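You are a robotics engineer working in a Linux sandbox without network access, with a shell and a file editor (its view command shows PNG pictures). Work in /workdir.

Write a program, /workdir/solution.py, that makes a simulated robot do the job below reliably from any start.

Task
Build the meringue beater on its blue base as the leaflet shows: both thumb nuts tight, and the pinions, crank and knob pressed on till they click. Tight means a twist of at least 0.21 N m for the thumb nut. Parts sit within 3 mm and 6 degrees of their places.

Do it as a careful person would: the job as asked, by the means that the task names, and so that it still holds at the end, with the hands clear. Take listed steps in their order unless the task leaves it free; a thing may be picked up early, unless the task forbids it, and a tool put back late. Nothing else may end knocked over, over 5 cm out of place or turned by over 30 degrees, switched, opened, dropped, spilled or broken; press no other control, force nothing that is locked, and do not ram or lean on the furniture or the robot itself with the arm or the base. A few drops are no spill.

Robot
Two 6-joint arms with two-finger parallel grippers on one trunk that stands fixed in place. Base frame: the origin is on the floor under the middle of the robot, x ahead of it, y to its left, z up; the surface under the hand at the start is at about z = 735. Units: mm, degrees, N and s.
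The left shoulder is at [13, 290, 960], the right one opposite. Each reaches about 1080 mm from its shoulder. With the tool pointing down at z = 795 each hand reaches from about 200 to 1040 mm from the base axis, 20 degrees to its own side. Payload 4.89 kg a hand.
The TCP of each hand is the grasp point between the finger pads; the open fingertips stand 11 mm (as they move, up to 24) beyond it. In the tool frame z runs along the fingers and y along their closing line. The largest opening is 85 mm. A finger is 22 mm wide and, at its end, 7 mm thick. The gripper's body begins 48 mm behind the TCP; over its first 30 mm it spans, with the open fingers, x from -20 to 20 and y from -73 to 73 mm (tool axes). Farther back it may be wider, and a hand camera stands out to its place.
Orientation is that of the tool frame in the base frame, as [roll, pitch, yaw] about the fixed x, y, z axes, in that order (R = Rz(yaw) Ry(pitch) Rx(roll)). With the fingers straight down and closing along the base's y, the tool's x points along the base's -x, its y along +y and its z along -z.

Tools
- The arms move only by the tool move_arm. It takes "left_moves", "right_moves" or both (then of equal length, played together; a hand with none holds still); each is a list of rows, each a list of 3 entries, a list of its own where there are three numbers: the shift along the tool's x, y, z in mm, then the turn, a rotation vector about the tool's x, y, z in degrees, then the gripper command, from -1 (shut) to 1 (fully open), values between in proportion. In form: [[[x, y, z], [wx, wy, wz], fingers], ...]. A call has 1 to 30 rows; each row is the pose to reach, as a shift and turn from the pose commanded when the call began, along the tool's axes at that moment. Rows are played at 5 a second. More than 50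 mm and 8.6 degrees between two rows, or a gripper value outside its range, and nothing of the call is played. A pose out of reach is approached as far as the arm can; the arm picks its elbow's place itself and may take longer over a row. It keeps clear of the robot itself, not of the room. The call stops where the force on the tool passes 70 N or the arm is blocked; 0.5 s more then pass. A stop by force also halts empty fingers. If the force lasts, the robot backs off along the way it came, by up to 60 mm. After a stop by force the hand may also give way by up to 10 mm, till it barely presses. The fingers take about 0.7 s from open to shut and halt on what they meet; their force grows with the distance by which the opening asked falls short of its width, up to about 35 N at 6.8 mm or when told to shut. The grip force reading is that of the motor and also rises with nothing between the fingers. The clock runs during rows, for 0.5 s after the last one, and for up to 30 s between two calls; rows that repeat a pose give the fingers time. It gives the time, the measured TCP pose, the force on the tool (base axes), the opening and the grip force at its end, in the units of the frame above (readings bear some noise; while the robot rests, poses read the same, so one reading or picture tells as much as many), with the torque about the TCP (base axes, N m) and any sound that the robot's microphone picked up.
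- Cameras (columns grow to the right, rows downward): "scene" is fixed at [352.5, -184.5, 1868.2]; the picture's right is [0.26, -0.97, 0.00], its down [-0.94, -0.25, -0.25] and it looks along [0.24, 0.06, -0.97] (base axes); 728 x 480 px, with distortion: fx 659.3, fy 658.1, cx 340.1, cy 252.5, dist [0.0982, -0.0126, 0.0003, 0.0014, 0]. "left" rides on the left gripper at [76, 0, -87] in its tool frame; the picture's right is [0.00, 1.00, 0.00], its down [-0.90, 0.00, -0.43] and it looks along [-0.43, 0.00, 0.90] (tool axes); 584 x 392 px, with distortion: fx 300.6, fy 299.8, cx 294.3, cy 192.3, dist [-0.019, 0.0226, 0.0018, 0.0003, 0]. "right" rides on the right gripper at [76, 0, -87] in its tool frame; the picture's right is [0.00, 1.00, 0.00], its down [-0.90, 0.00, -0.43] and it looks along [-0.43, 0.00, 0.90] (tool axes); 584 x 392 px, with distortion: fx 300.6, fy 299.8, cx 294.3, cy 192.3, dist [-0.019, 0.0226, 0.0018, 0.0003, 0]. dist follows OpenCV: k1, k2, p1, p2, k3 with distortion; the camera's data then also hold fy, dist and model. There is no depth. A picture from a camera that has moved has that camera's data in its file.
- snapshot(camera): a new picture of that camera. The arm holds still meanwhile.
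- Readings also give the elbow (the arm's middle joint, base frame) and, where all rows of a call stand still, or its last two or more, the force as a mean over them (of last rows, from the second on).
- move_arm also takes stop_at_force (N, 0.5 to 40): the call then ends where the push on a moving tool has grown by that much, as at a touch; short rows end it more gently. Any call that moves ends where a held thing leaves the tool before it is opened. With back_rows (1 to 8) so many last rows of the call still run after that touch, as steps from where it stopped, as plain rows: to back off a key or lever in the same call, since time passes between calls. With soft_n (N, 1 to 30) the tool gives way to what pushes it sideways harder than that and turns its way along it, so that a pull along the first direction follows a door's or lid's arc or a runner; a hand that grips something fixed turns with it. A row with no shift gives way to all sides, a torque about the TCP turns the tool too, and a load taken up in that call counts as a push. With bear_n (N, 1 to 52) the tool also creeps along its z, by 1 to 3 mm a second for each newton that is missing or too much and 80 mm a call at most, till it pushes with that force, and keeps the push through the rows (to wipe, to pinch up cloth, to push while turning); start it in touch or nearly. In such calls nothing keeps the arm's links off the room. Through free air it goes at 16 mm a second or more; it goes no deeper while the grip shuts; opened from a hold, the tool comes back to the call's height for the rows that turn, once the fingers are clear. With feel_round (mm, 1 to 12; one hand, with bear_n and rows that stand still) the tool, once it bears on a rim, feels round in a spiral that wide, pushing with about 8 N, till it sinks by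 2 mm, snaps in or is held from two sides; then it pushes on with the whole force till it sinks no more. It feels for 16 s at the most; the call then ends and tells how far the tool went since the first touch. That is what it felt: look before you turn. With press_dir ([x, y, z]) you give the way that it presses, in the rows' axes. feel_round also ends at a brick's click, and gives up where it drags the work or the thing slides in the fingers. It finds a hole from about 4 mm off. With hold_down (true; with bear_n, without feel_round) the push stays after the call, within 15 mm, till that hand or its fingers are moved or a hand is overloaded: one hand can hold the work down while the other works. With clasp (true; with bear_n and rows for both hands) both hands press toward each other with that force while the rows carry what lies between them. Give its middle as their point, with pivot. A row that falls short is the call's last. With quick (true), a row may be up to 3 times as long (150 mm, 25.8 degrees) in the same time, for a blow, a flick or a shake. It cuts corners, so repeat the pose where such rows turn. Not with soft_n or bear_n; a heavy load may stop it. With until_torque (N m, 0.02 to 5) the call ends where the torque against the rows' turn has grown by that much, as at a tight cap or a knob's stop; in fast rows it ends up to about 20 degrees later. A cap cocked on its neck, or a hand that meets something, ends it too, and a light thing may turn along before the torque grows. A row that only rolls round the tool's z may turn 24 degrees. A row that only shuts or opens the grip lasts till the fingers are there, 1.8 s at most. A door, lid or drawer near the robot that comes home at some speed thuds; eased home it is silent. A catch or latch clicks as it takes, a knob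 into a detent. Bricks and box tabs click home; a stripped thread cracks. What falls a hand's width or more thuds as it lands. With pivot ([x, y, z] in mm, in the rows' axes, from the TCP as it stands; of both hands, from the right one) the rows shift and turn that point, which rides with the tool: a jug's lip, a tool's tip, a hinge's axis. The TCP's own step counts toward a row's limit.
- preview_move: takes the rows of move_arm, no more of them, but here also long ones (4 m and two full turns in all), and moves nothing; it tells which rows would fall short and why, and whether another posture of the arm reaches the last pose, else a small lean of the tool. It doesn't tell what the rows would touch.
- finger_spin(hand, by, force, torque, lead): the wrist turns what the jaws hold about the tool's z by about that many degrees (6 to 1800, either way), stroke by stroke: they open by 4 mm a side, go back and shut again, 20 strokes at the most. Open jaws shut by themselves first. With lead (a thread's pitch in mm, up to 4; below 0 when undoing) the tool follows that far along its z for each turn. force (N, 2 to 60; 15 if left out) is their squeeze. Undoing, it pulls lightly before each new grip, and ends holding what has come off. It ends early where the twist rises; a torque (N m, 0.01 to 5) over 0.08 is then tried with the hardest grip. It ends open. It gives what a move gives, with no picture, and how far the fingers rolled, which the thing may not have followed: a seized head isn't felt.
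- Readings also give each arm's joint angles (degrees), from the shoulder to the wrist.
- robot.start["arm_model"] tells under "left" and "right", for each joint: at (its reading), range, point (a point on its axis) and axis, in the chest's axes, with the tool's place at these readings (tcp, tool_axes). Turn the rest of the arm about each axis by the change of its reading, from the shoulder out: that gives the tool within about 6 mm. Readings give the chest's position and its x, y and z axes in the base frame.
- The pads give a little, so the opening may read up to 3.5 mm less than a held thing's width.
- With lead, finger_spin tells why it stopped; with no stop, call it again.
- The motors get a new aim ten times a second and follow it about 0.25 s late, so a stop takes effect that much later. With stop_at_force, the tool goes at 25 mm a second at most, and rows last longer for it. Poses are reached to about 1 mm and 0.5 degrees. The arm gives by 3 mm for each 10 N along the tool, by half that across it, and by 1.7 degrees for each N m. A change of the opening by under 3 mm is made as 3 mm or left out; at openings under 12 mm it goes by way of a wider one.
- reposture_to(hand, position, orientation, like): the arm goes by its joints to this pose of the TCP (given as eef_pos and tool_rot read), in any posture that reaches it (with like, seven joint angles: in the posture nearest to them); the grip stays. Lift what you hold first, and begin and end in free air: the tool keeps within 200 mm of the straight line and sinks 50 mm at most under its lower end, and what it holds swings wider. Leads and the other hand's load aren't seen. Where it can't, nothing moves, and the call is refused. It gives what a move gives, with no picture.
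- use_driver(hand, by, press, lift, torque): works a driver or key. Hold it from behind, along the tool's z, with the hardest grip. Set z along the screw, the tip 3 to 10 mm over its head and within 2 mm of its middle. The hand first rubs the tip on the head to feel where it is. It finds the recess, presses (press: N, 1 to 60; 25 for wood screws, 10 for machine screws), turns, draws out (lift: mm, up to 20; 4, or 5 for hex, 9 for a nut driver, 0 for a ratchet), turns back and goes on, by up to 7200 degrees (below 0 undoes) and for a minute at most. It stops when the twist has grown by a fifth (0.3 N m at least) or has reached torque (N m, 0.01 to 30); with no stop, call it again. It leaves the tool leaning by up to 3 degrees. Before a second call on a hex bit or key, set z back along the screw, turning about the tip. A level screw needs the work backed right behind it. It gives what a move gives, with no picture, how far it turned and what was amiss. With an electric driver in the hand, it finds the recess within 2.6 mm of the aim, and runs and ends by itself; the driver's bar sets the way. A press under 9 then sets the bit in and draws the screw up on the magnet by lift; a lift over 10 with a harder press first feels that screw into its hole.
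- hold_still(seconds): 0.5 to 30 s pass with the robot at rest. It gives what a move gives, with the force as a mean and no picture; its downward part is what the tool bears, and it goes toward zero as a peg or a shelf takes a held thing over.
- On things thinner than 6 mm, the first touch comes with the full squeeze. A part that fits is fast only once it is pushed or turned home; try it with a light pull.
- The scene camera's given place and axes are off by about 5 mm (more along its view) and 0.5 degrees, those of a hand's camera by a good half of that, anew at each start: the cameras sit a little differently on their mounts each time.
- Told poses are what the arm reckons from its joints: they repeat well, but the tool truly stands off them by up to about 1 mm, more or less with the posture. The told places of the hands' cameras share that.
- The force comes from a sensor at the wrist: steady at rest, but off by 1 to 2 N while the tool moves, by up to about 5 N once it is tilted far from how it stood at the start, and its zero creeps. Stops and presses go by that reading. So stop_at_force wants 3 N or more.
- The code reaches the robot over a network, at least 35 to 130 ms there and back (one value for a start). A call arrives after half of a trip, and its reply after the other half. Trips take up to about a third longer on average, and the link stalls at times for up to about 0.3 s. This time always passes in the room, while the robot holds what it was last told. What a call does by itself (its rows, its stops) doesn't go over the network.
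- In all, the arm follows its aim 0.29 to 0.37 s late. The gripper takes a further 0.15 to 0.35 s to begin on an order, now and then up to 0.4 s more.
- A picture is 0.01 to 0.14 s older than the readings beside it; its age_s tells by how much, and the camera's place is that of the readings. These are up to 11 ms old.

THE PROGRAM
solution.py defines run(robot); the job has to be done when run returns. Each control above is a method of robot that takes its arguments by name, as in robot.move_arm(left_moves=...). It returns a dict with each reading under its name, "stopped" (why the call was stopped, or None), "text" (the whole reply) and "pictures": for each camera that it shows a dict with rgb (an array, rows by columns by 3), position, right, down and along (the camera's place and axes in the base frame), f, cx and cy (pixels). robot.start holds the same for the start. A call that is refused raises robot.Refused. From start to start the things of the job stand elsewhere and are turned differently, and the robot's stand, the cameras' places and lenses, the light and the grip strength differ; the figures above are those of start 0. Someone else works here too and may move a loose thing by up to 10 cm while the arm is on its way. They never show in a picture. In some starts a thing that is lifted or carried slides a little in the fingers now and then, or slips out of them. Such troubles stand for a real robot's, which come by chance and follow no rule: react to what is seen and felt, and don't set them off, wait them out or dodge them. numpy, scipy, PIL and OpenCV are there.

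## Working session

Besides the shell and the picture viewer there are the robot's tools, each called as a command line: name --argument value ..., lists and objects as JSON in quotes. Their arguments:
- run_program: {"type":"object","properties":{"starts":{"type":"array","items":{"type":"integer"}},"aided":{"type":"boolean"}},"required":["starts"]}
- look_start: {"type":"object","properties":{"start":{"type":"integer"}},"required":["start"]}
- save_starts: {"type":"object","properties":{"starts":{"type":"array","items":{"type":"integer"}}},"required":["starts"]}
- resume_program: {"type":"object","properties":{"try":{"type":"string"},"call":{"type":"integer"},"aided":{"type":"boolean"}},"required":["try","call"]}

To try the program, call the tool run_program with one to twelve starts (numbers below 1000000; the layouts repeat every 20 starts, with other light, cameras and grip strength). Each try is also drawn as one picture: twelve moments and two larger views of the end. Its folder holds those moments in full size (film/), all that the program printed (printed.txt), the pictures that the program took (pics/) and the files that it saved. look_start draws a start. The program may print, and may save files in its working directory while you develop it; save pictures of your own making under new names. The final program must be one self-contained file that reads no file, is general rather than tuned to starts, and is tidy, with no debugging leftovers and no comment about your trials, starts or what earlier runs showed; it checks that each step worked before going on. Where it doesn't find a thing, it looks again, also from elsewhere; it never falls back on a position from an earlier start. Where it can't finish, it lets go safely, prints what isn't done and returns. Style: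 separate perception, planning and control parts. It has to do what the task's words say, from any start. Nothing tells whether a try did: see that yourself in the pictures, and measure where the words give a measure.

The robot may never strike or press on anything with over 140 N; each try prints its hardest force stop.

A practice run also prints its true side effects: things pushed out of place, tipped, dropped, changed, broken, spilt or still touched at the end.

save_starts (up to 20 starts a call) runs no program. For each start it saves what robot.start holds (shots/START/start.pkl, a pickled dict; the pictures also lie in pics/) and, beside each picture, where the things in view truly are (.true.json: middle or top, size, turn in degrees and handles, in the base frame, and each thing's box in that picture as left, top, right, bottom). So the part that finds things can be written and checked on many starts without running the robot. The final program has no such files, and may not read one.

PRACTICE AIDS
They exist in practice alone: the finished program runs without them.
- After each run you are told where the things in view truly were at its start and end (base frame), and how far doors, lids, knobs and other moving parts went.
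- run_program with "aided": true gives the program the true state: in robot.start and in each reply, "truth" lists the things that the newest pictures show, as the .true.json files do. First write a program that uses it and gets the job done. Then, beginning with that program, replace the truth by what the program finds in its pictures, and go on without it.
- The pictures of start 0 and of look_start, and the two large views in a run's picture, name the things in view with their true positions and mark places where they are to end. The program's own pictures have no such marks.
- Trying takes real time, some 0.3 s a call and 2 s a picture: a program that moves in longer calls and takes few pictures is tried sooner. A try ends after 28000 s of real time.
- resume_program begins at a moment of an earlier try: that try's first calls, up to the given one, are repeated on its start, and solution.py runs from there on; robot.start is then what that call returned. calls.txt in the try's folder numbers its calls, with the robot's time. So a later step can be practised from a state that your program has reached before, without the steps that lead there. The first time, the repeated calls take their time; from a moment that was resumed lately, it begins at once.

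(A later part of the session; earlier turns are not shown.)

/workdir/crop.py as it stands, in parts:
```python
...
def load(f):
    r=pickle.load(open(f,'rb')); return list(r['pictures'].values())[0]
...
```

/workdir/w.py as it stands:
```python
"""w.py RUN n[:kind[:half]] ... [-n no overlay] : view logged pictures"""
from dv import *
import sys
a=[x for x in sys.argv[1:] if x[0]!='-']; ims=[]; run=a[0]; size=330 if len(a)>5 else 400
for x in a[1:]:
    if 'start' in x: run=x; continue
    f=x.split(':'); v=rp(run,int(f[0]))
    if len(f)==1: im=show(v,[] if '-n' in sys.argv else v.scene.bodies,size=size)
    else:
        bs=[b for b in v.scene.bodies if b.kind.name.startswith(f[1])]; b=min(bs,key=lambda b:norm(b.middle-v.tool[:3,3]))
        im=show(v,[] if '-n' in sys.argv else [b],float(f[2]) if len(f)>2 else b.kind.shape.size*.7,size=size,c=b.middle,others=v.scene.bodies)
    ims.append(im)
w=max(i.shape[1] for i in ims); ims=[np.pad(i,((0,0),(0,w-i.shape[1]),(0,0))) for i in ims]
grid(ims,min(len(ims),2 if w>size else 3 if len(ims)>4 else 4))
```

```bash
cd /workdir && python3 - <<'EOF'
import pickle
for n in (8,9,10,11,13):
    r=pickle.load(open(f'runs/023_start177/p{n:03d}.pkl','rb')); print(n,r['tool'][2,3].round(1),[(t['centre'],t['tilt']) for t in r['truth'] if t['name']=='beater jar'])
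EOF
grep -h "in hand" runs/01[6-9]_*/log.txt runs/02[23]_*/log.txt | cut -c8-100 | sed 's/  */ /g' | tr '\n' '|' | cut -c1-3000; python3 w.py 023_start177 9:jar:90 10:jar:90
```

```text
8 906.6 [([464.0, 4.0, 791.0], 0)]
9 1050.2 [([753.0, -38.0, 974.0], 3)]
10 880.1 [([756.0, -39.0, 806.0], 0)]
11 880.0 [([756.0, -38.0, 806.0], 0)]
13 886.0 [([519.0, -417.0, 811.0], 2)]
 p9 in hand [ 1.5 -0.7 0.4] [ 0. 0. -0.] sup 0.56| p19 in hand [ 0.1 0. -1.1] [ 0. -0. 0.] sup 0.66| p25 in hand [ 0.5 -0.4 1.7] [-0. 0. 0.] sup 0.71| p30 in hand [-1. 0.1 -0.5] [-0. -0. 0.] sup 0.69| p25 in hand [ 1.3 0.4 -0.3] [-0. -0. 0.] sup 0.30| p31 in hand [ 1.8 0. -3. ] [ 0. -0. -0.] sup 0.74| p39 in hand [-0.8 -0.3 3.2] [0. 0. 0.] sup 0.74| p47 in hand [ 0. -0.3 4. ] [-0. 0. 0.] sup 0.77| p55 in hand [-0.1 -0.2 4.3] [-0. 0. 0.] sup 0.70| p63 in hand [-0.7 -0.1 -1.1] [ 0. 0. -0.] sup 0.67| p83 in hand [-5. 0.2 1.3] [-0. -0. -0.] sup 0.28| p34 in hand [ 1. -0.4 1. ] [ 0. -0. -0.] sup 0.45| p44 in hand [-0.4 -0.1 -1.5] [ 0. -0. -0.] sup 0.70| p50 in hand [-0.9 -0.3 0.1] [-0. 0. 0.] sup 0.74| p11 in hand [0.2 0.4 2.2] [-0. -0. 0.] sup 0.31| p21 in hand [ 0.9 0. -1.2] [-0. 0. -0.] sup 0.72| p9 in hand [ 0.6 -0.7 0.5] [ 0. 0. -0.] sup 0.55| p96 in hand [-1.1 0.3 -2.7] [0. 0. 0.] sup 0.34| p126 in hand [-0.8 -0.2 0.4] [ 0. 25. -0.] sup 0.67| p29 in hand [ 0.1 -0.3 -3.1] [-0. -0. 0.] sup 0.67| p41 in hand [-1.3 -0.2 0.3] [ 0. 0. -0.] sup 0.46| p34 in hand [ 1. -0.6 0.3] [ 0. -0. -0.] sup 0.45| p44 in hand [-0.4 -0.1 -1.3] [-0. 0. -0.] sup 0.69| p42 in hand [-0.1 0. 2.3] [ 0. 0. -0.] sup 0.39| p60 in hand [-0.5 -0.1 -2.2] [ 0. 0. -0.] sup 0.71| p112 in hand [-0.9 -0.1 -0.1] [ 0. -0. 0.] sup 0.68| p137 in hand [-0.2 -0. 1.9] [ 0. -0. -0.] sup 0.60| p150 in hand [-2.8 0.1 4.6] [ 0. 0. -0.] sup 0.39| p9 in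 hand [ 1.1 -0.9 0.3] [ 0. -0. -0.] sup 0.57| p25 in hand [-1. -0.1 -0.5] [ 0. -0. -0.] sup 0.69| p14 in hand [ 0.9 -0.4 1.4] [-0. -0. 0.] sup 0.45| p25 in hand [-0.3 -0.2 -1.1] [-0. -0. 0.] sup 0.73| p30 in hand [-1.1 0.1 -0.1] [-0. -0. -0.] sup 0.70| p94 in hand [-1.4 0.4 2.9] [ 0. -0. 0.] sup 0.47| p11 in hand [ 0.7 -0.9 0.2] [ 0. 0. -0.] sup 0.49| p17 in hand [ 0.8 0.1 -0.8] [ 0. -0. 0.] sup 0.72| p16 in hand [-0.6 0.2 2. ] [-0. -0. 0.] sup 0.40| p25 in hand [ 0.2 0.1 -1.3] [ 0. -0. 0.] sup 0.71| p52 in hand [ 0.7 -0.1 2.4] [ 0. -0. -0.] sup 0.41| p101 in hand [-1.8 0. 4.4] [-0. -0. 0.] sup 0.65| p11 in hand [ 0.9 -0.8 0.3] [ 0. -0. -0.] sup 0.42| p19 in hand [ 0.6 -0.7 0.4] [ 0. 0. -0.] sup 0.49| p28 in hand [ 1. 0.1 -1.4] [-0. -0. -0.] sup 0.73| p87 in hand [1.2 0.2 0.8] [-0. 0. 0.] sup 0.42| p131 in hand [-2.3 -0.2 4.4] [ 0. 0. -0.] sup 0.56| p11 in hand [1. 0.5 3.7] [-0. -0. 0.] sup 0.35| p17 in hand [ 1.5 -0.1 -3.4] [-0. 0. -0.] sup 0.71| p30 in hand [-0.5 -0. 2. ] [0. 0. 0.] sup 0.54| p41 in hand [ 0.7 -0.2 0.5] [ 0. 0. -0.] sup 0.38| p85 in hand [-3.7 0.2 8.6] [ 0. -0. 0.] sup 0.40| p18 in hand [-0.7 0.3 1.7] [ 0. -0. 0.] sup 0.52| p24 in hand [ 1.3 0. -1.5] [-0. -0. -0.] sup 0.75| p9 in hand [ 1. -0.6 -0.2] [ 0. 0. -0.] sup 0.42| p15 in hand [ 0.2 0.3 -2.1] [ 0. 0. -0.] sup 0.54| p87 in hand [-0.2 -0.3 2.1] [ 0. -0. -0.] sup 0.64| p11 in hand [ 0.4 -0.6 0.3] [ 0. -0. -0.] sup 0.51| p17 in hand [ 2.1 -0.2 -4.1] [-0. -0. -0.] sup 0.75| p9 in hand [ 1.2 -0.6 0.5] [ 0. 0. -0.] sup 0.47| p28 in hand [-0.1 -0. 2.3] [0. 0. 0.] sup 0.60| p9 in 
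```

View /workdir/tmp/a.png

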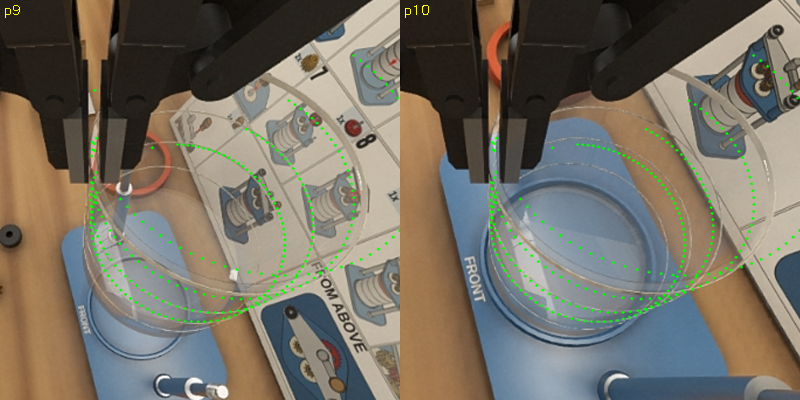

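```bash
cd /workdir && wc -l src/*.py
```

```text
    13 src/00_head.py
   243 src/10_geometry.py
   310 src/20_parts.py
   233 src/30_vision.py
   303 src/35_survey.py
   210 src/37_scene.py
   210 src/40_planning.py
   225 src/45_moves.py
   133 src/50_control.py
   486 src/60_job.py
  2366 total
```

```bash
cd /workdir && cat src/60_job.py
```

```text
# ----------------------------------------------------------------------------
# The job: look, take, set in, check
# ----------------------------------------------------------------------------

SURVEY_X, SURVEY_Y, SURVEY_Z = (400, 620, 840), 230, 1060
ATTEMPTS = 10
PROBES = [(0, 0), (1.6, 0), (-1.6, 0), (0, 1.4), (0, -1.4), (3.2, 0), (-3.2, 0)]    # along the view, and across it
ARM_GIVE = 4.0              # a pulling hand lags this far behind its aim


class Job:
    def __init__(self, robot):
        self.robot, self.scene = robot, Scene()
        self.hands = [Hand(robot, 'left', 1), Hand(robot, 'right', -1)]
        self.arms = [hand.arm for hand in self.hands]
        self.goal = pose()      # of the latest way that a hand set out on
        self.surveys = 0
        self.finished = []      # the steps whose part has clicked or come tight
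        self.done = []

    # -- getting about --

    def hand_of(self, move):
        return self.hands[self.arms.index(move.arm)]

    def travel(self, hand, goal, opening):
        self.goal = goal
        if opening < hand.opening:
            hand.set_jaws(opening)
        rows = route(self.scene, hand.arm, hand.tool, goal, hand.width, hand.load, hand.held)
        if rows is None:
            raise Trouble(f'the {hand.name} hand has no free way')
        hand.follow(rows)
        hand.set_jaws(opening)

    def park(self, hand):
        home = shift(310, 450 * hand.arm.side, 1080) @ turn(y=180)
        if hand.off(home) > 10:
            self.travel(hand, home, FULL_OPENING)

    def go(self, hand, goal, opening):
        """Brings a hand to a pose, once the other one is out of its way."""
        for other in self.hands:
            if other is not hand:
                self.park(other)
        self.travel(hand, goal, opening)

    def back_off(self, hand):
        """Draws the open hand back along its fingers."""
        away = hand.arm.backed_off(hand.tool)
        hand.play(hand.rows_to(hand.arm.nearest(hand.tool @ shift(z=-STRAIGHT)), 5))
        hand.move(away, 12)

    # -- looking --

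    def look(self, body, distance, hand=None, count=1):
        """Pictures of a body from about that distance, from different sides."""
        marks = apply(body.pose, body.kind.shape.skin[::len(body.kind.shape.skin) // 30 + 1])
        ignore = self.scene.beater if body.kind is BASE else [body]
        options = [(cost + 6 * (hand not in (None, each)), each, tool) for each in self.hands
                   for cost, tool in viewpoints(self.scene, each.arm, body.middle, distance, marks, ignore)]
        pictures = []
        for _, each, tool in sorted(options, key=lambda option: option[0]):
            eye = (tool @ each.mount)[:3, 3]
            if len(pictures) < count and all(norm(eye - picture.eye) > 0.4 * distance for picture in pictures):
                if route(self.scene, each.arm, each.tool, tool, FULL_OPENING):
                    self.go(each, tool, FULL_OPENING)
                    pictures.append(each.shoot())
                    hand = each
        if not pictures:
            raise Trouble(f'no camera gets a view of the {body.kind.name}')
        return pictures

    def locate(self, body, hand=None):
        """Looks closely at a body on the bench, and round about if it has gone. Returns the pictures."""
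        if body.kind is BASE:
            return self.find_beater(hand)
        near = 130 + 0.55 * body.kind.shape.size
        for distance in (near, 300, near):
            pictures = self.look(body, distance, hand, count=2)
            T, before = find_near(self.scene, body, pictures, self.scene.others(body)), body.middle
            if T is not None:
                self.scene.put(body, T)
                if distance == near and norm(body.middle - before) < 40:
                    return pictures
            elif distance != near:
                break
        self.scene.forget(body)
        raise Trouble(f'the {body.kind.name} is not where it was')

    def bench_pictures(self):
        """Pictures of the whole bench from above, with the hands turned differently each time."""
        roll, pictures = (0, 60, -60)[self.surveys % 3], []
        self.surveys += 1
        for hand in self.hands:
            shots = []
            for x in SURVEY_X:
                tool = shift(x, SURVEY_Y * hand.arm.side, SURVEY_Z) @ turn(z=roll * hand.arm.side) @ turn(y=180)
                self.go(hand, hand.arm.nearest(tool), FULL_OPENING)
                shots.append(hand.shoot())
            pictures += hand.calibrate(shots)
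        return pictures

    def pick_out(self, kind, overview):
        """Adds to the scene the lacking things of a kind that an overview shows; doubtful ones after a closer look."""
        scene, looked_at = self.scene, []
        for score, T in scene.detect(overview, kind, scene.bodies):
            body = Body(kind, T)
            if scene.lacks(kind) and score >= 0.6 * kind.sure and not overlaps(body, scene.bodies + looked_at):
                if score < kind.sure and len(looked_at) < 3:
                    looked_at.append(body)
                    T = None
                    with suppress(Trouble):
                        T = find_near(scene, body, self.look(body, 230, count=2), scene.bodies)
                elif score < kind.sure:
                    break
                if T is not None:
                    scene.put(body, T)

    def survey(self):
        """Looks for everything that is lacking."""
        scene = self.scene
        try:
            scene.floor = BENCH_Z + scene.unknown_height()
            pictures = self.bench_pictures()
            if scene.lacks(LEAFLET):
                scene.bench = find_bench(Overview(pictures, *WHOLE_AREA))
            for kind in filter(scene.lacks, SEARCH_ORDER):
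                scene.floor = BENCH_Z + scene.unknown_height()
                self.pick_out(kind, scene.overview(pictures, *WHOLE_AREA, scene.bodies))
        finally:
            scene.floor = BENCH_Z
        return pictures

    def find_beater(self, hand=None):
        """Finds the beater after it has been moved."""
        pictures = self.look(self.scene.base, 330, hand, count=2)
        if not (find_beater(self.scene, pictures) or track_beater(self.scene, pictures)):
            raise Trouble('the beater is not where it was')
        return pictures

    def sight(self, hand, step=None):
        """Checks, from where the hand is, how its load and the beater stand."""
        picture, scene = hand.shoot(), self.scene
        if hand.load:
            hand.held = seen_in_hand(picture, hand.load.kind, hand.held, hand.grip.point)
            hand.load.pose = hand.tool @ hand.held
            if norm(rotation_vector(inverse(hand.grip.held) @ hand.held)) > 12:
                hand.grip = replace(hand.grip, held=hand.held)
                raise Trouble(f'the {hand.load.kind.name} has swung in the fingers')
        if step and not find_seat(scene, step, [picture]):
            scene.beater_lost = True
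            raise Trouble('the beater is not where it was')

    def inspect_seat(self, hand, step):
        """Looks at the place for a step's part from above."""
        body = self.scene.built.get(step.host, self.scene.base)
        if not find_seat(self.scene, step, self.look(body, 150 + 0.55 * body.kind.shape.size, hand, count=2)):
            self.find_beater(hand)

    # -- handling --

    def grasp(self, hand, move):
        """Finds the body of a planned move precisely and shuts the hand on it."""
        scene, body, grip = self.scene, move.body, move.grip
        pictures = self.locate(body, hand)
        pick = stance(scene, hand.arm, body, Spot(body.pose), grip)[1]
        if pick is None or body.loose and not lifts_freely(scene, body):
            raise Trouble(f'the {body.kind.name} cannot be taken that way')
        self.go(hand, hand.arm.backed_off(pick), grip.opening)
        motion = refit_loose(scene, body, hand.shoot(), pictures)
        if motion is None:
            raise Trouble(f'the {body.kind.name} has moved')
        body.pose, pick = motion @ body.pose, motion @ pick
        self.close_in(hand, pick, grip)
        hand.take(body, grip.spun(inverse(pick) @ body.pose))

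    def close_in(self, hand, tool, grip):
        """Brings the open fingers round a part, feeling its way."""
        hand.grip = grip
        if hand.feel(tool @ shift(z=-STRAIGHT), 5) > 3 or hand.feel(tool, 3) > 2.5:
            raise Trouble('the fingers met something on their way in')

    def carry(self, move, step=None):
        """Takes a part and sets it down on the bench or into the beater."""
        hand = self.hand_of(move)
        if move.spot.seat and move.grip.lean > 20:
            self.inspect_seat(hand, step)
        self.grasp(hand, move)
        hand.move(hand.arm.nearest(shift(z=20) @ hand.tool), 4)
        if move.spot.seat:
            self.set_in(hand, step, self.hover_over_seat(hand, step))
        else:
            self.set_down(hand, move.spot)

    def drag(self, move):
        """Slides a part along the bench under the shut fingertips."""
        hand, body = self.hand_of(move), move.body
        self.go(hand, hand.arm.backed_off(move.pick), 0)
        hand.feel(move.pick @ shift(z=-10), 5)
        hand.feel(move.pick @ shift(z=6), 1.5)
        hand.slide((move.spot.pose - body.pose)[:3, 3])
        self.back_off(hand)
        self.scene.put(body, move.spot.pose)
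        self.locate(body, hand)

    def hover(self, hand, spot, height):
        """Brings the load over a spot. Returns the turn about its axis with which it goes there."""
        tool = stance(self.scene, hand.arm, hand.load, spot, hand.grip)[1]
        if tool is None:
            raise Trouble(f'the {hand.load.kind.name} cannot be set down that way')
        aim = tool @ hand.grip.held
        self.go(hand, hand.arm.nearest(shift(z=height) @ aim @ inverse(hand.held)), 0)
        return inverse(spot.pose) @ aim

    def hover_over_seat(self, hand, step):
        """The same for the load's seat, which it follows if the beater has been moved."""
        for _ in range(3):
            seat = self.scene.seat(step)
            spin = self.hover(hand, Spot(seat, step.rise, seat=True), max(step.rise + 22, 205 - step.seat[2]))
            self.sight(hand, step)
            if norm((self.scene.seat(step) - seat)[:3, 3]) < 10:
                return spin
        raise Trouble('the beater does not stand still')

    def set_down(self, hand, spot):
        body = hand.load
        aim = spot.pose @ self.hover(hand, spot, 45)
        self.sight(hand)
        hand.feel(shift(z=8) @ aim @ inverse(hand.held), 5)
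        hand.feel(shift(z=-3) @ aim @ inverse(hand.held), 1.5, 4)
        if body.pose[2, 3] > aim[2, 3] + 12:
            raise Trouble('something lies where the part was to be set down')
        hand.let_go()
        self.scene.put(body, aim if spot.settled is None else spot.settled)
        self.back_off(hand)

    def set_in(self, hand, step, spin):
        """Lowers the held part onto its seat and lets go of it."""
        body = hand.load
        try:
            if not any(self.lower(hand, step, spin, probe) for probe in (PROBES if step.probe else [(0, 0)] * 3)):
                raise Trouble(f'the {step.name} does not go in')
        except Slip:
            body.pose = self.scene.seat(step) @ spin
        hand.let_go()
        self.scene.build_in(step, body)
        self.back_off(hand)

    def lower(self, hand, step, spin, probe):
        """One go at sinking the held part from just above the beater. Returns whether it sank."""
        ahead = unit((hand.tool @ hand.mount)[:3, 2] * (1, 1, 0))
        offset = probe[0] * ahead + probe[1] * np.cross(UP, ahead)

        def tool(height):
            return shift(*(offset + height * UP)) @ self.scene.seat(step) @ spin @ inverse(hand.held)

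        def height():
            return (hand.load.pose - self.scene.seat(step))[2, 3]

        def push_home():
            if step.push and height() < step.slack + 6:
                hand.sink(step.push)

        hand.feel(tool(step.rise), 5)
        self.sight(hand, step)
        hand.feel(tool(step.rise - 3))
        hand.feel(tool(-4), 2 if step.rise < 70 else 4, 4 if step.probe else TOUCH)
        if height() > step.slack:
            hand.sink(6 if step.probe else 10)
        push_home()
        if height() > step.slack and not step.probe:
            hand.bear(10, feel_round=3)
            push_home()
        if height() <= step.slack and not (step.probe and height() < -3):
            return True
        hand.feel(shift(z=step.rise - height()) @ hand.tool, 3, 15)
        return False

    def reach_for(self, step, choice):
        """Brings a hand to just above a part on the beater. Returns the hand, its pose on the part, and the grip."""
        body = self.scene.built[step.name]
        move = plan_hold(self.scene, self.arms, step, choice)
        if move is None:
            raise Trouble(f'no hand reaches the {step.name}')
        hand, before = self.hand_of(move), body.pose
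        self.go(hand, hand.arm.backed_off(move.pick), move.grip.opening)
        self.sight(hand, step)
        if norm((body.pose - before)[:3, 3]) > 10:
            raise Trouble('the beater has moved')
        return hand, shift(*(body.pose - before)[:3, 3]) @ move.pick, move.grip

    def set_in_anew(self, step):
        """Takes a part that has stuck on its way down, and lowers it again."""
        hand, tool, grip = self.reach_for(step, step.kind.grips)
        body = self.scene.built[step.name]
        self.close_in(hand, tool, grip)
        hand.take(body, grip.spun(inverse(tool) @ body.pose))
        self.scene.take_out(step)
        self.set_in(hand, step, turn(z=heading(body.pose) - heading(self.scene.base.pose) if body.kind.round else 0))
        return hand

    def check_seated(self, hand, step, slack):
        """Looks whether a step's part sits in its place, at most `slack` too high. Raises if it has gone."""
        scene, body = self.scene, self.scene.built[step.name]
        if shows_built(scene, step, [hand.shoot()]) and sits_well(scene, step, slack):
            return True
        pictures = self.look(body, 150 + 0.55 * body.kind.shape.size, hand, count=2)
        if not track_beater(scene, pictures):
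            pictures = self.find_beater(hand)
        if not shows_built(scene, step, pictures):
            scene.take_out(step)
            scene.drop(body)
            self.finished = [other for other in self.finished if other is not step]
            raise Trouble(f'the {step.name} is not on the beater')
        return sits_well(scene, step, slack)

    def press(self, step):
        hand, tool, _ = self.reach_for(step, [step.press])
        home = shift(z=(self.scene.seat(step) - self.scene.built[step.name].pose)[2, 3]) @ tool
        hand.feel(tool @ shift(z=-10), 5)
        hand.feel(home @ shift(z=6), 1.5)
        if not -4 < (hand.tool - home)[2, 3] < step.slack + 4:
            raise Trouble(f'the fingertips missed the {step.name}')
        hand.press_home()
        self.back_off(hand)
        if not any(each.clicked for each in self.hands):
            raise Trouble(f'the {step.name} did not click')
        return hand

    def screw(self, step):
        hand, tool, grip = self.reach_for(step, [step.screw])
        self.close_in(hand, tool, grip)
        tight = any(hand.spin(720) for _ in range(6))
        body = self.scene.built[step.name]
        body.pose = shift(z=(hand.tool - tool)[2, 3]) @ body.pose
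        self.back_off(hand)
        if not tight:
            raise Trouble(f'the {step.name} did not come tight')
        return hand

    # -- the steps --

    def take_stock(self):
        """Finds all things, and which side of the base is its front."""
        pictures = self.survey()
        if any(self.scene.lacks(kind) for kind in SEARCH_ORDER):
            pictures += self.survey()
        if self.scene.lacks(BASE):
            raise Trouble('the base is not to be found')
        base = self.scene.base
        evidence = front_evidence(base, pictures, self.scene.others(base))
        if abs(evidence) < 0.2:
            evidence += front_evidence(base, self.look(base, 240, count=3), self.scene.others(base))
        if evidence < 0:
            base.pose = base.pose @ turn(z=180)

    def bring_within_reach(self):
        """Draws the base nearer where the hands could not press or screw on it."""
        scene = self.scene
        goal = tow_goal(scene, self.arms)
        for _ in range(5):
            move = out_of_reach(self.arms, scene.base.pose) > 1 and plan_tow(scene, self.arms, goal)
            if not move:
                break
            hand, way = self.hand_of(move), (move.spot.pose - scene.base.pose)[:3, 3]
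            self.grasp(hand, move)
            hand.feel(shift(*(way + ARM_GIVE * unit(way))) @ hand.tool, 2, 35)
            hand.let_go()
            self.back_off(hand)
            self.find_beater(hand)

    def make_room(self):
        """Moves the parts that the growing beater would hem in."""
        for body in hemmed_in(self.scene, self.arms):
            move = move_aside(self.scene, self.arms, body)
            if move:
                self.carry(move)

    def bring(self, step):
        """Brings a step's part to its seat, by way of the bench where need be. Returns the hand that did."""
        scene = self.scene
        for _ in range(6):
            move = plan_step(scene, self.arms, step)
            if move and move.grip is step.kind.drag:
                self.drag(move)
            elif move:
                self.carry(move, step)
                if move.spot.seat:
                    return self.hand_of(move)
            elif scene.lacks(step.kind):
                self.survey()
                if scene.lacks(step.kind):
                    break
            else:
                self.locate(next(body for body in scene.all(step.kind) if body.loose))
        raise Trouble(f'the {step.kind.name} cannot be found or taken')

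    def fit_part(self, step):
        """Does one step of the leaflet, or what is left of it."""
        hand = self.hands[0] if step.name in self.scene.built else self.bring(step)
        if not self.check_seated(hand, step, step.slack + 1.5):
            if step in self.finished or not self.check_seated(self.set_in_anew(step), step, step.slack + 2.5):
                raise Trouble(f'the {step.name} does not sit in its place')
        if step.press or step.screw:
            hand = self.press(step) if step.press else self.screw(step)
            self.finished.append(step)
            if not self.check_seated(hand, step, 3.5):
                raise Trouble(f'the {step.name} is not down on its seat')

    def put_away(self, hand):
        """Sets the held part down on a free place of the bench."""
        hand.feel(hand.arm.nearest(shift(z=25) @ hand.tool), 4, 15)
        spots = [(stance(self.scene, hand.arm, hand.load, spot, hand.grip)[0] + spot.risk, spot)
                 for spot in bench_spots(self.scene, hand.load)]
        if not spots:
            raise Trouble('there is no free place on the bench')
        self.set_down(hand, min(spots, key=lambda option: option[0])[1])

    def recover(self):
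        """Leaves both hands empty and clear of things, and finds what has been lost."""
        scene = self.scene
        for hand in self.hands:
            body = hand.load
            if body and body.loose and hand.holds(hand.grip):
                self.put_away(hand)
            elif body:
                hand.let_go()
                if body.loose:
                    scene.drop(body)
            if min(gaps(scene, hand.arm, hand.tool[None], hand.width, leeway=5))[0] < 15:
                hand.set_jaws(max(hand.grip.opening if hand.grip else 0, hand.opening))
                self.back_off(hand)
            if body and body.loose:
                self.locate(body, hand)
        if scene.beater_lost:
            self.find_beater()
            scene.beater_lost = False

    def persist(self, action, *arguments):
        """Tries an action again and again, tidying up after each trouble and shunning what led to it."""
        self.scene.shunned.clear()
        for attempt in range(ATTEMPTS):
            try:
                if attempt:
                    self.recover()
                return action(*arguments)
            except Exception as trouble:
                reason = str(trouble) if isinstance(trouble, Trouble) else repr(trouble)
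                print(f'Trouble: {reason}.')
                self.scene.shunned.append(self.goal)
        raise Trouble(reason)

    def build(self):
        self.persist(self.take_stock)
        self.persist(self.bring_within_reach)
        with suppress(Trouble):
            self.persist(self.make_room)
        for step in STEPS:
            for hand in self.hands:
                hand.clicked = False
            self.persist(self.fit_part, step)
            self.done.append(step)

    def stand_clear(self):
        """Leaves both hands empty and out of the way. A part that finds no better place is set straight down."""
        with suppress(Trouble):
            self.persist(self.recover)
        for hand in self.hands:
            with suppress(Trouble):
                if hand.load:
                    hand.feel(shift(z=BENCH_Z - hand.tool[2, 3]) @ hand.tool)
                    hand.let_go()
                    self.back_off(hand)
                self.persist(self.park, hand)


def run(robot):
    job = Job(robot)
    try:
        job.build()
    except Trouble as trouble:
        print(f'Gave up: {trouble}.')
    job.stand_clear()
    missing = [step.name for step in STEPS if step not in job.done]
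    print(f'Not done: {", ".join(missing)}.' if missing else 'The beater is built.')
```

```bash
cd /workdir && cat src/50_control.py
```

```text
# ----------------------------------------------------------------------------
# Control: one arm with its gripper and camera
# ----------------------------------------------------------------------------

ROWS_PER_CALL = 30
TOUCH = 6.0                 # N; a guarded move ends at this push
PRESS_FORCES = (20, 30, 40, 47, 52)
NUT_TORQUE, NUT_PITCH = 0.3, 1.25


class Trouble(Exception):
    """Something did not go as planned."""


class Slip(Trouble):
    """What the hand held has left it."""


class Hand:
    def __init__(self, robot, name, side):
        self.robot, self.name, self.arm = robot, name, Arm(side)
        self.mount, self.mount_quality = NOMINAL_MOUNT, 0.0
        self.load = self.grip = self.held = None
        self.clicked = False
        self.read(robot.start)
        self.opening = FULL_OPENING

    def read(self, reply):
        angles = reply[f'{self.name}_tool_rot']
        self.tool = pose(reply[f'{self.name}_eef_pos'], Rotation.from_euler('xyz', angles, degrees=True).as_matrix())
        self.width = reply[f'{self.name}_width']
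        self.force = np.array(reply[f'{self.name}_ft_force'])
        self.stopped = reply.get('stopped')
        self.clicked |= any(sound in str(reply.get('heard')) for sound in ('snap', 'click'))
        if self.load:
            self.load.pose = self.tool @ self.held

    def holds(self, grip):
        return max(grip.width - 4, 1) < self.width < grip.width + 3

    def play(self, poses, **options):
        """Moves through closely spaced poses. Returns whether it got to the last one."""
        fingers = float(np.clip(2 * self.opening / FULL_OPENING - 1, -1, 1))
        for first in range(0, len(poses), ROWS_PER_CALL):
            steps = [inverse(self.tool) @ T for T in poses[first:first + ROWS_PER_CALL]]
            rows = [[step[:3, 3].tolist(), rotation_vector(step).tolist(), fingers] for step in steps]
            self.read(self.robot.move_arm(**{f'{self.name}_moves': rows}, **options))
            if self.load and not self.holds(self.grip):
                raise Slip(f'the {self.load.kind.name} slipped out of the fingers')
            if self.stopped:
                return False
        return True

    def rows_to(self, target, step):
        way = inverse(self.tool) @ target
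        count = int(max(norm(way[:3, 3]) / step, norm(rotation_vector(way)) / ROW_TURN)) + 1
        return [blend(self.tool, target, (k + 1) / count) for k in range(count)]

    def off(self, target):
        return norm((target - self.tool)[:3, 3])

    def follow(self, rows):
        """Moves through rows that should touch nothing, and comes to rest."""
        arrived = self.play(rows + rows[-1:])
        if arrived and self.off(rows[-1]) > 1.5:
            arrived = self.play([self.tool] * 2) and self.play(self.rows_to(rows[-1], 8))
        if not arrived or self.off(rows[-1]) > 4:
            raise Trouble(f'the {self.name} hand was held up on its way')

    def move(self, target, step=8.0):
        self.follow(self.rows_to(target, step))

    def feel(self, target, step=4.0, force=TOUCH):
        """Moves straight toward a pose until it touches something. Returns how far short it stays."""
        self.play(self.rows_to(target, step) + [target], stop_at_force=force)
        return self.off(target)

    def bear(self, force, rows=6, **options):
        """Pushes straight down with a force."""
        self.play([self.tool] * rows, bear_n=force, press_dir=(-UP @ self.tool[:3, :3]).tolist(), **options)

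    def sink(self, force):
        """Pushes straight down with a force for as long as the tool gives way."""
        for _ in range(8):
            before = self.tool[2, 3]
            self.bear(force)
            if before - self.tool[2, 3] < 2:
                break

    def slide(self, way):
        """Moves sideways while it bears on what lies under the fingertips."""
        self.play([self.tool] * 3 + self.rows_to(shift(*way) @ self.tool, 4), bear_n=8)

    def set_jaws(self, opening):
        if abs(opening - self.opening) > 1:
            self.opening = opening
            self.play([self.tool] * 3)

    def take(self, body, grip):
        """Shuts the fingers on a body, which centres it between them."""
        x, _, z = apply(inverse(self.tool) @ body.pose, grip.point) - apply(grip.held, grip.point)
        self.set_jaws(0)
        if not self.holds(grip):
            raise Trouble(f'the fingers missed the {body.kind.name}')
        self.load, self.grip, self.held = body, grip, shift(x, 0, z) @ grip.held

    def let_go(self):
        self.load = None
        self.set_jaws(self.grip.opening)

    def press_home(self):
        """Pushes harder and harder until something has clicked."""
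        for force in PRESS_FORCES:
            self.bear(force, rows=8)
            if self.clicked:
                break

    def spin(self, degrees):
        """Screws down what lies between the fingers. Returns whether it came tight."""
        self.read(self.robot.finger_spin(hand=self.name, by=degrees, force=15, torque=NUT_TORQUE, lead=NUT_PITCH))
        self.opening = self.width
        return 'torque' in (self.stopped or '')

    def shoot(self):
        data = self.robot.snapshot(camera=self.name)['pictures'][self.name]
        return Picture(data, self.tool, self.mount, self.width)

    def calibrate(self, pictures):
        """Learns how the camera sits from pictures of the open hand, and returns them corrected."""
        mount, quality = find_mount([picture.data for picture in pictures])
        if quality > self.mount_quality:
            self.mount, self.mount_quality = mount, quality
        return [Picture(picture.data, picture.tool, self.mount, picture.opening) for picture in pictures]
```

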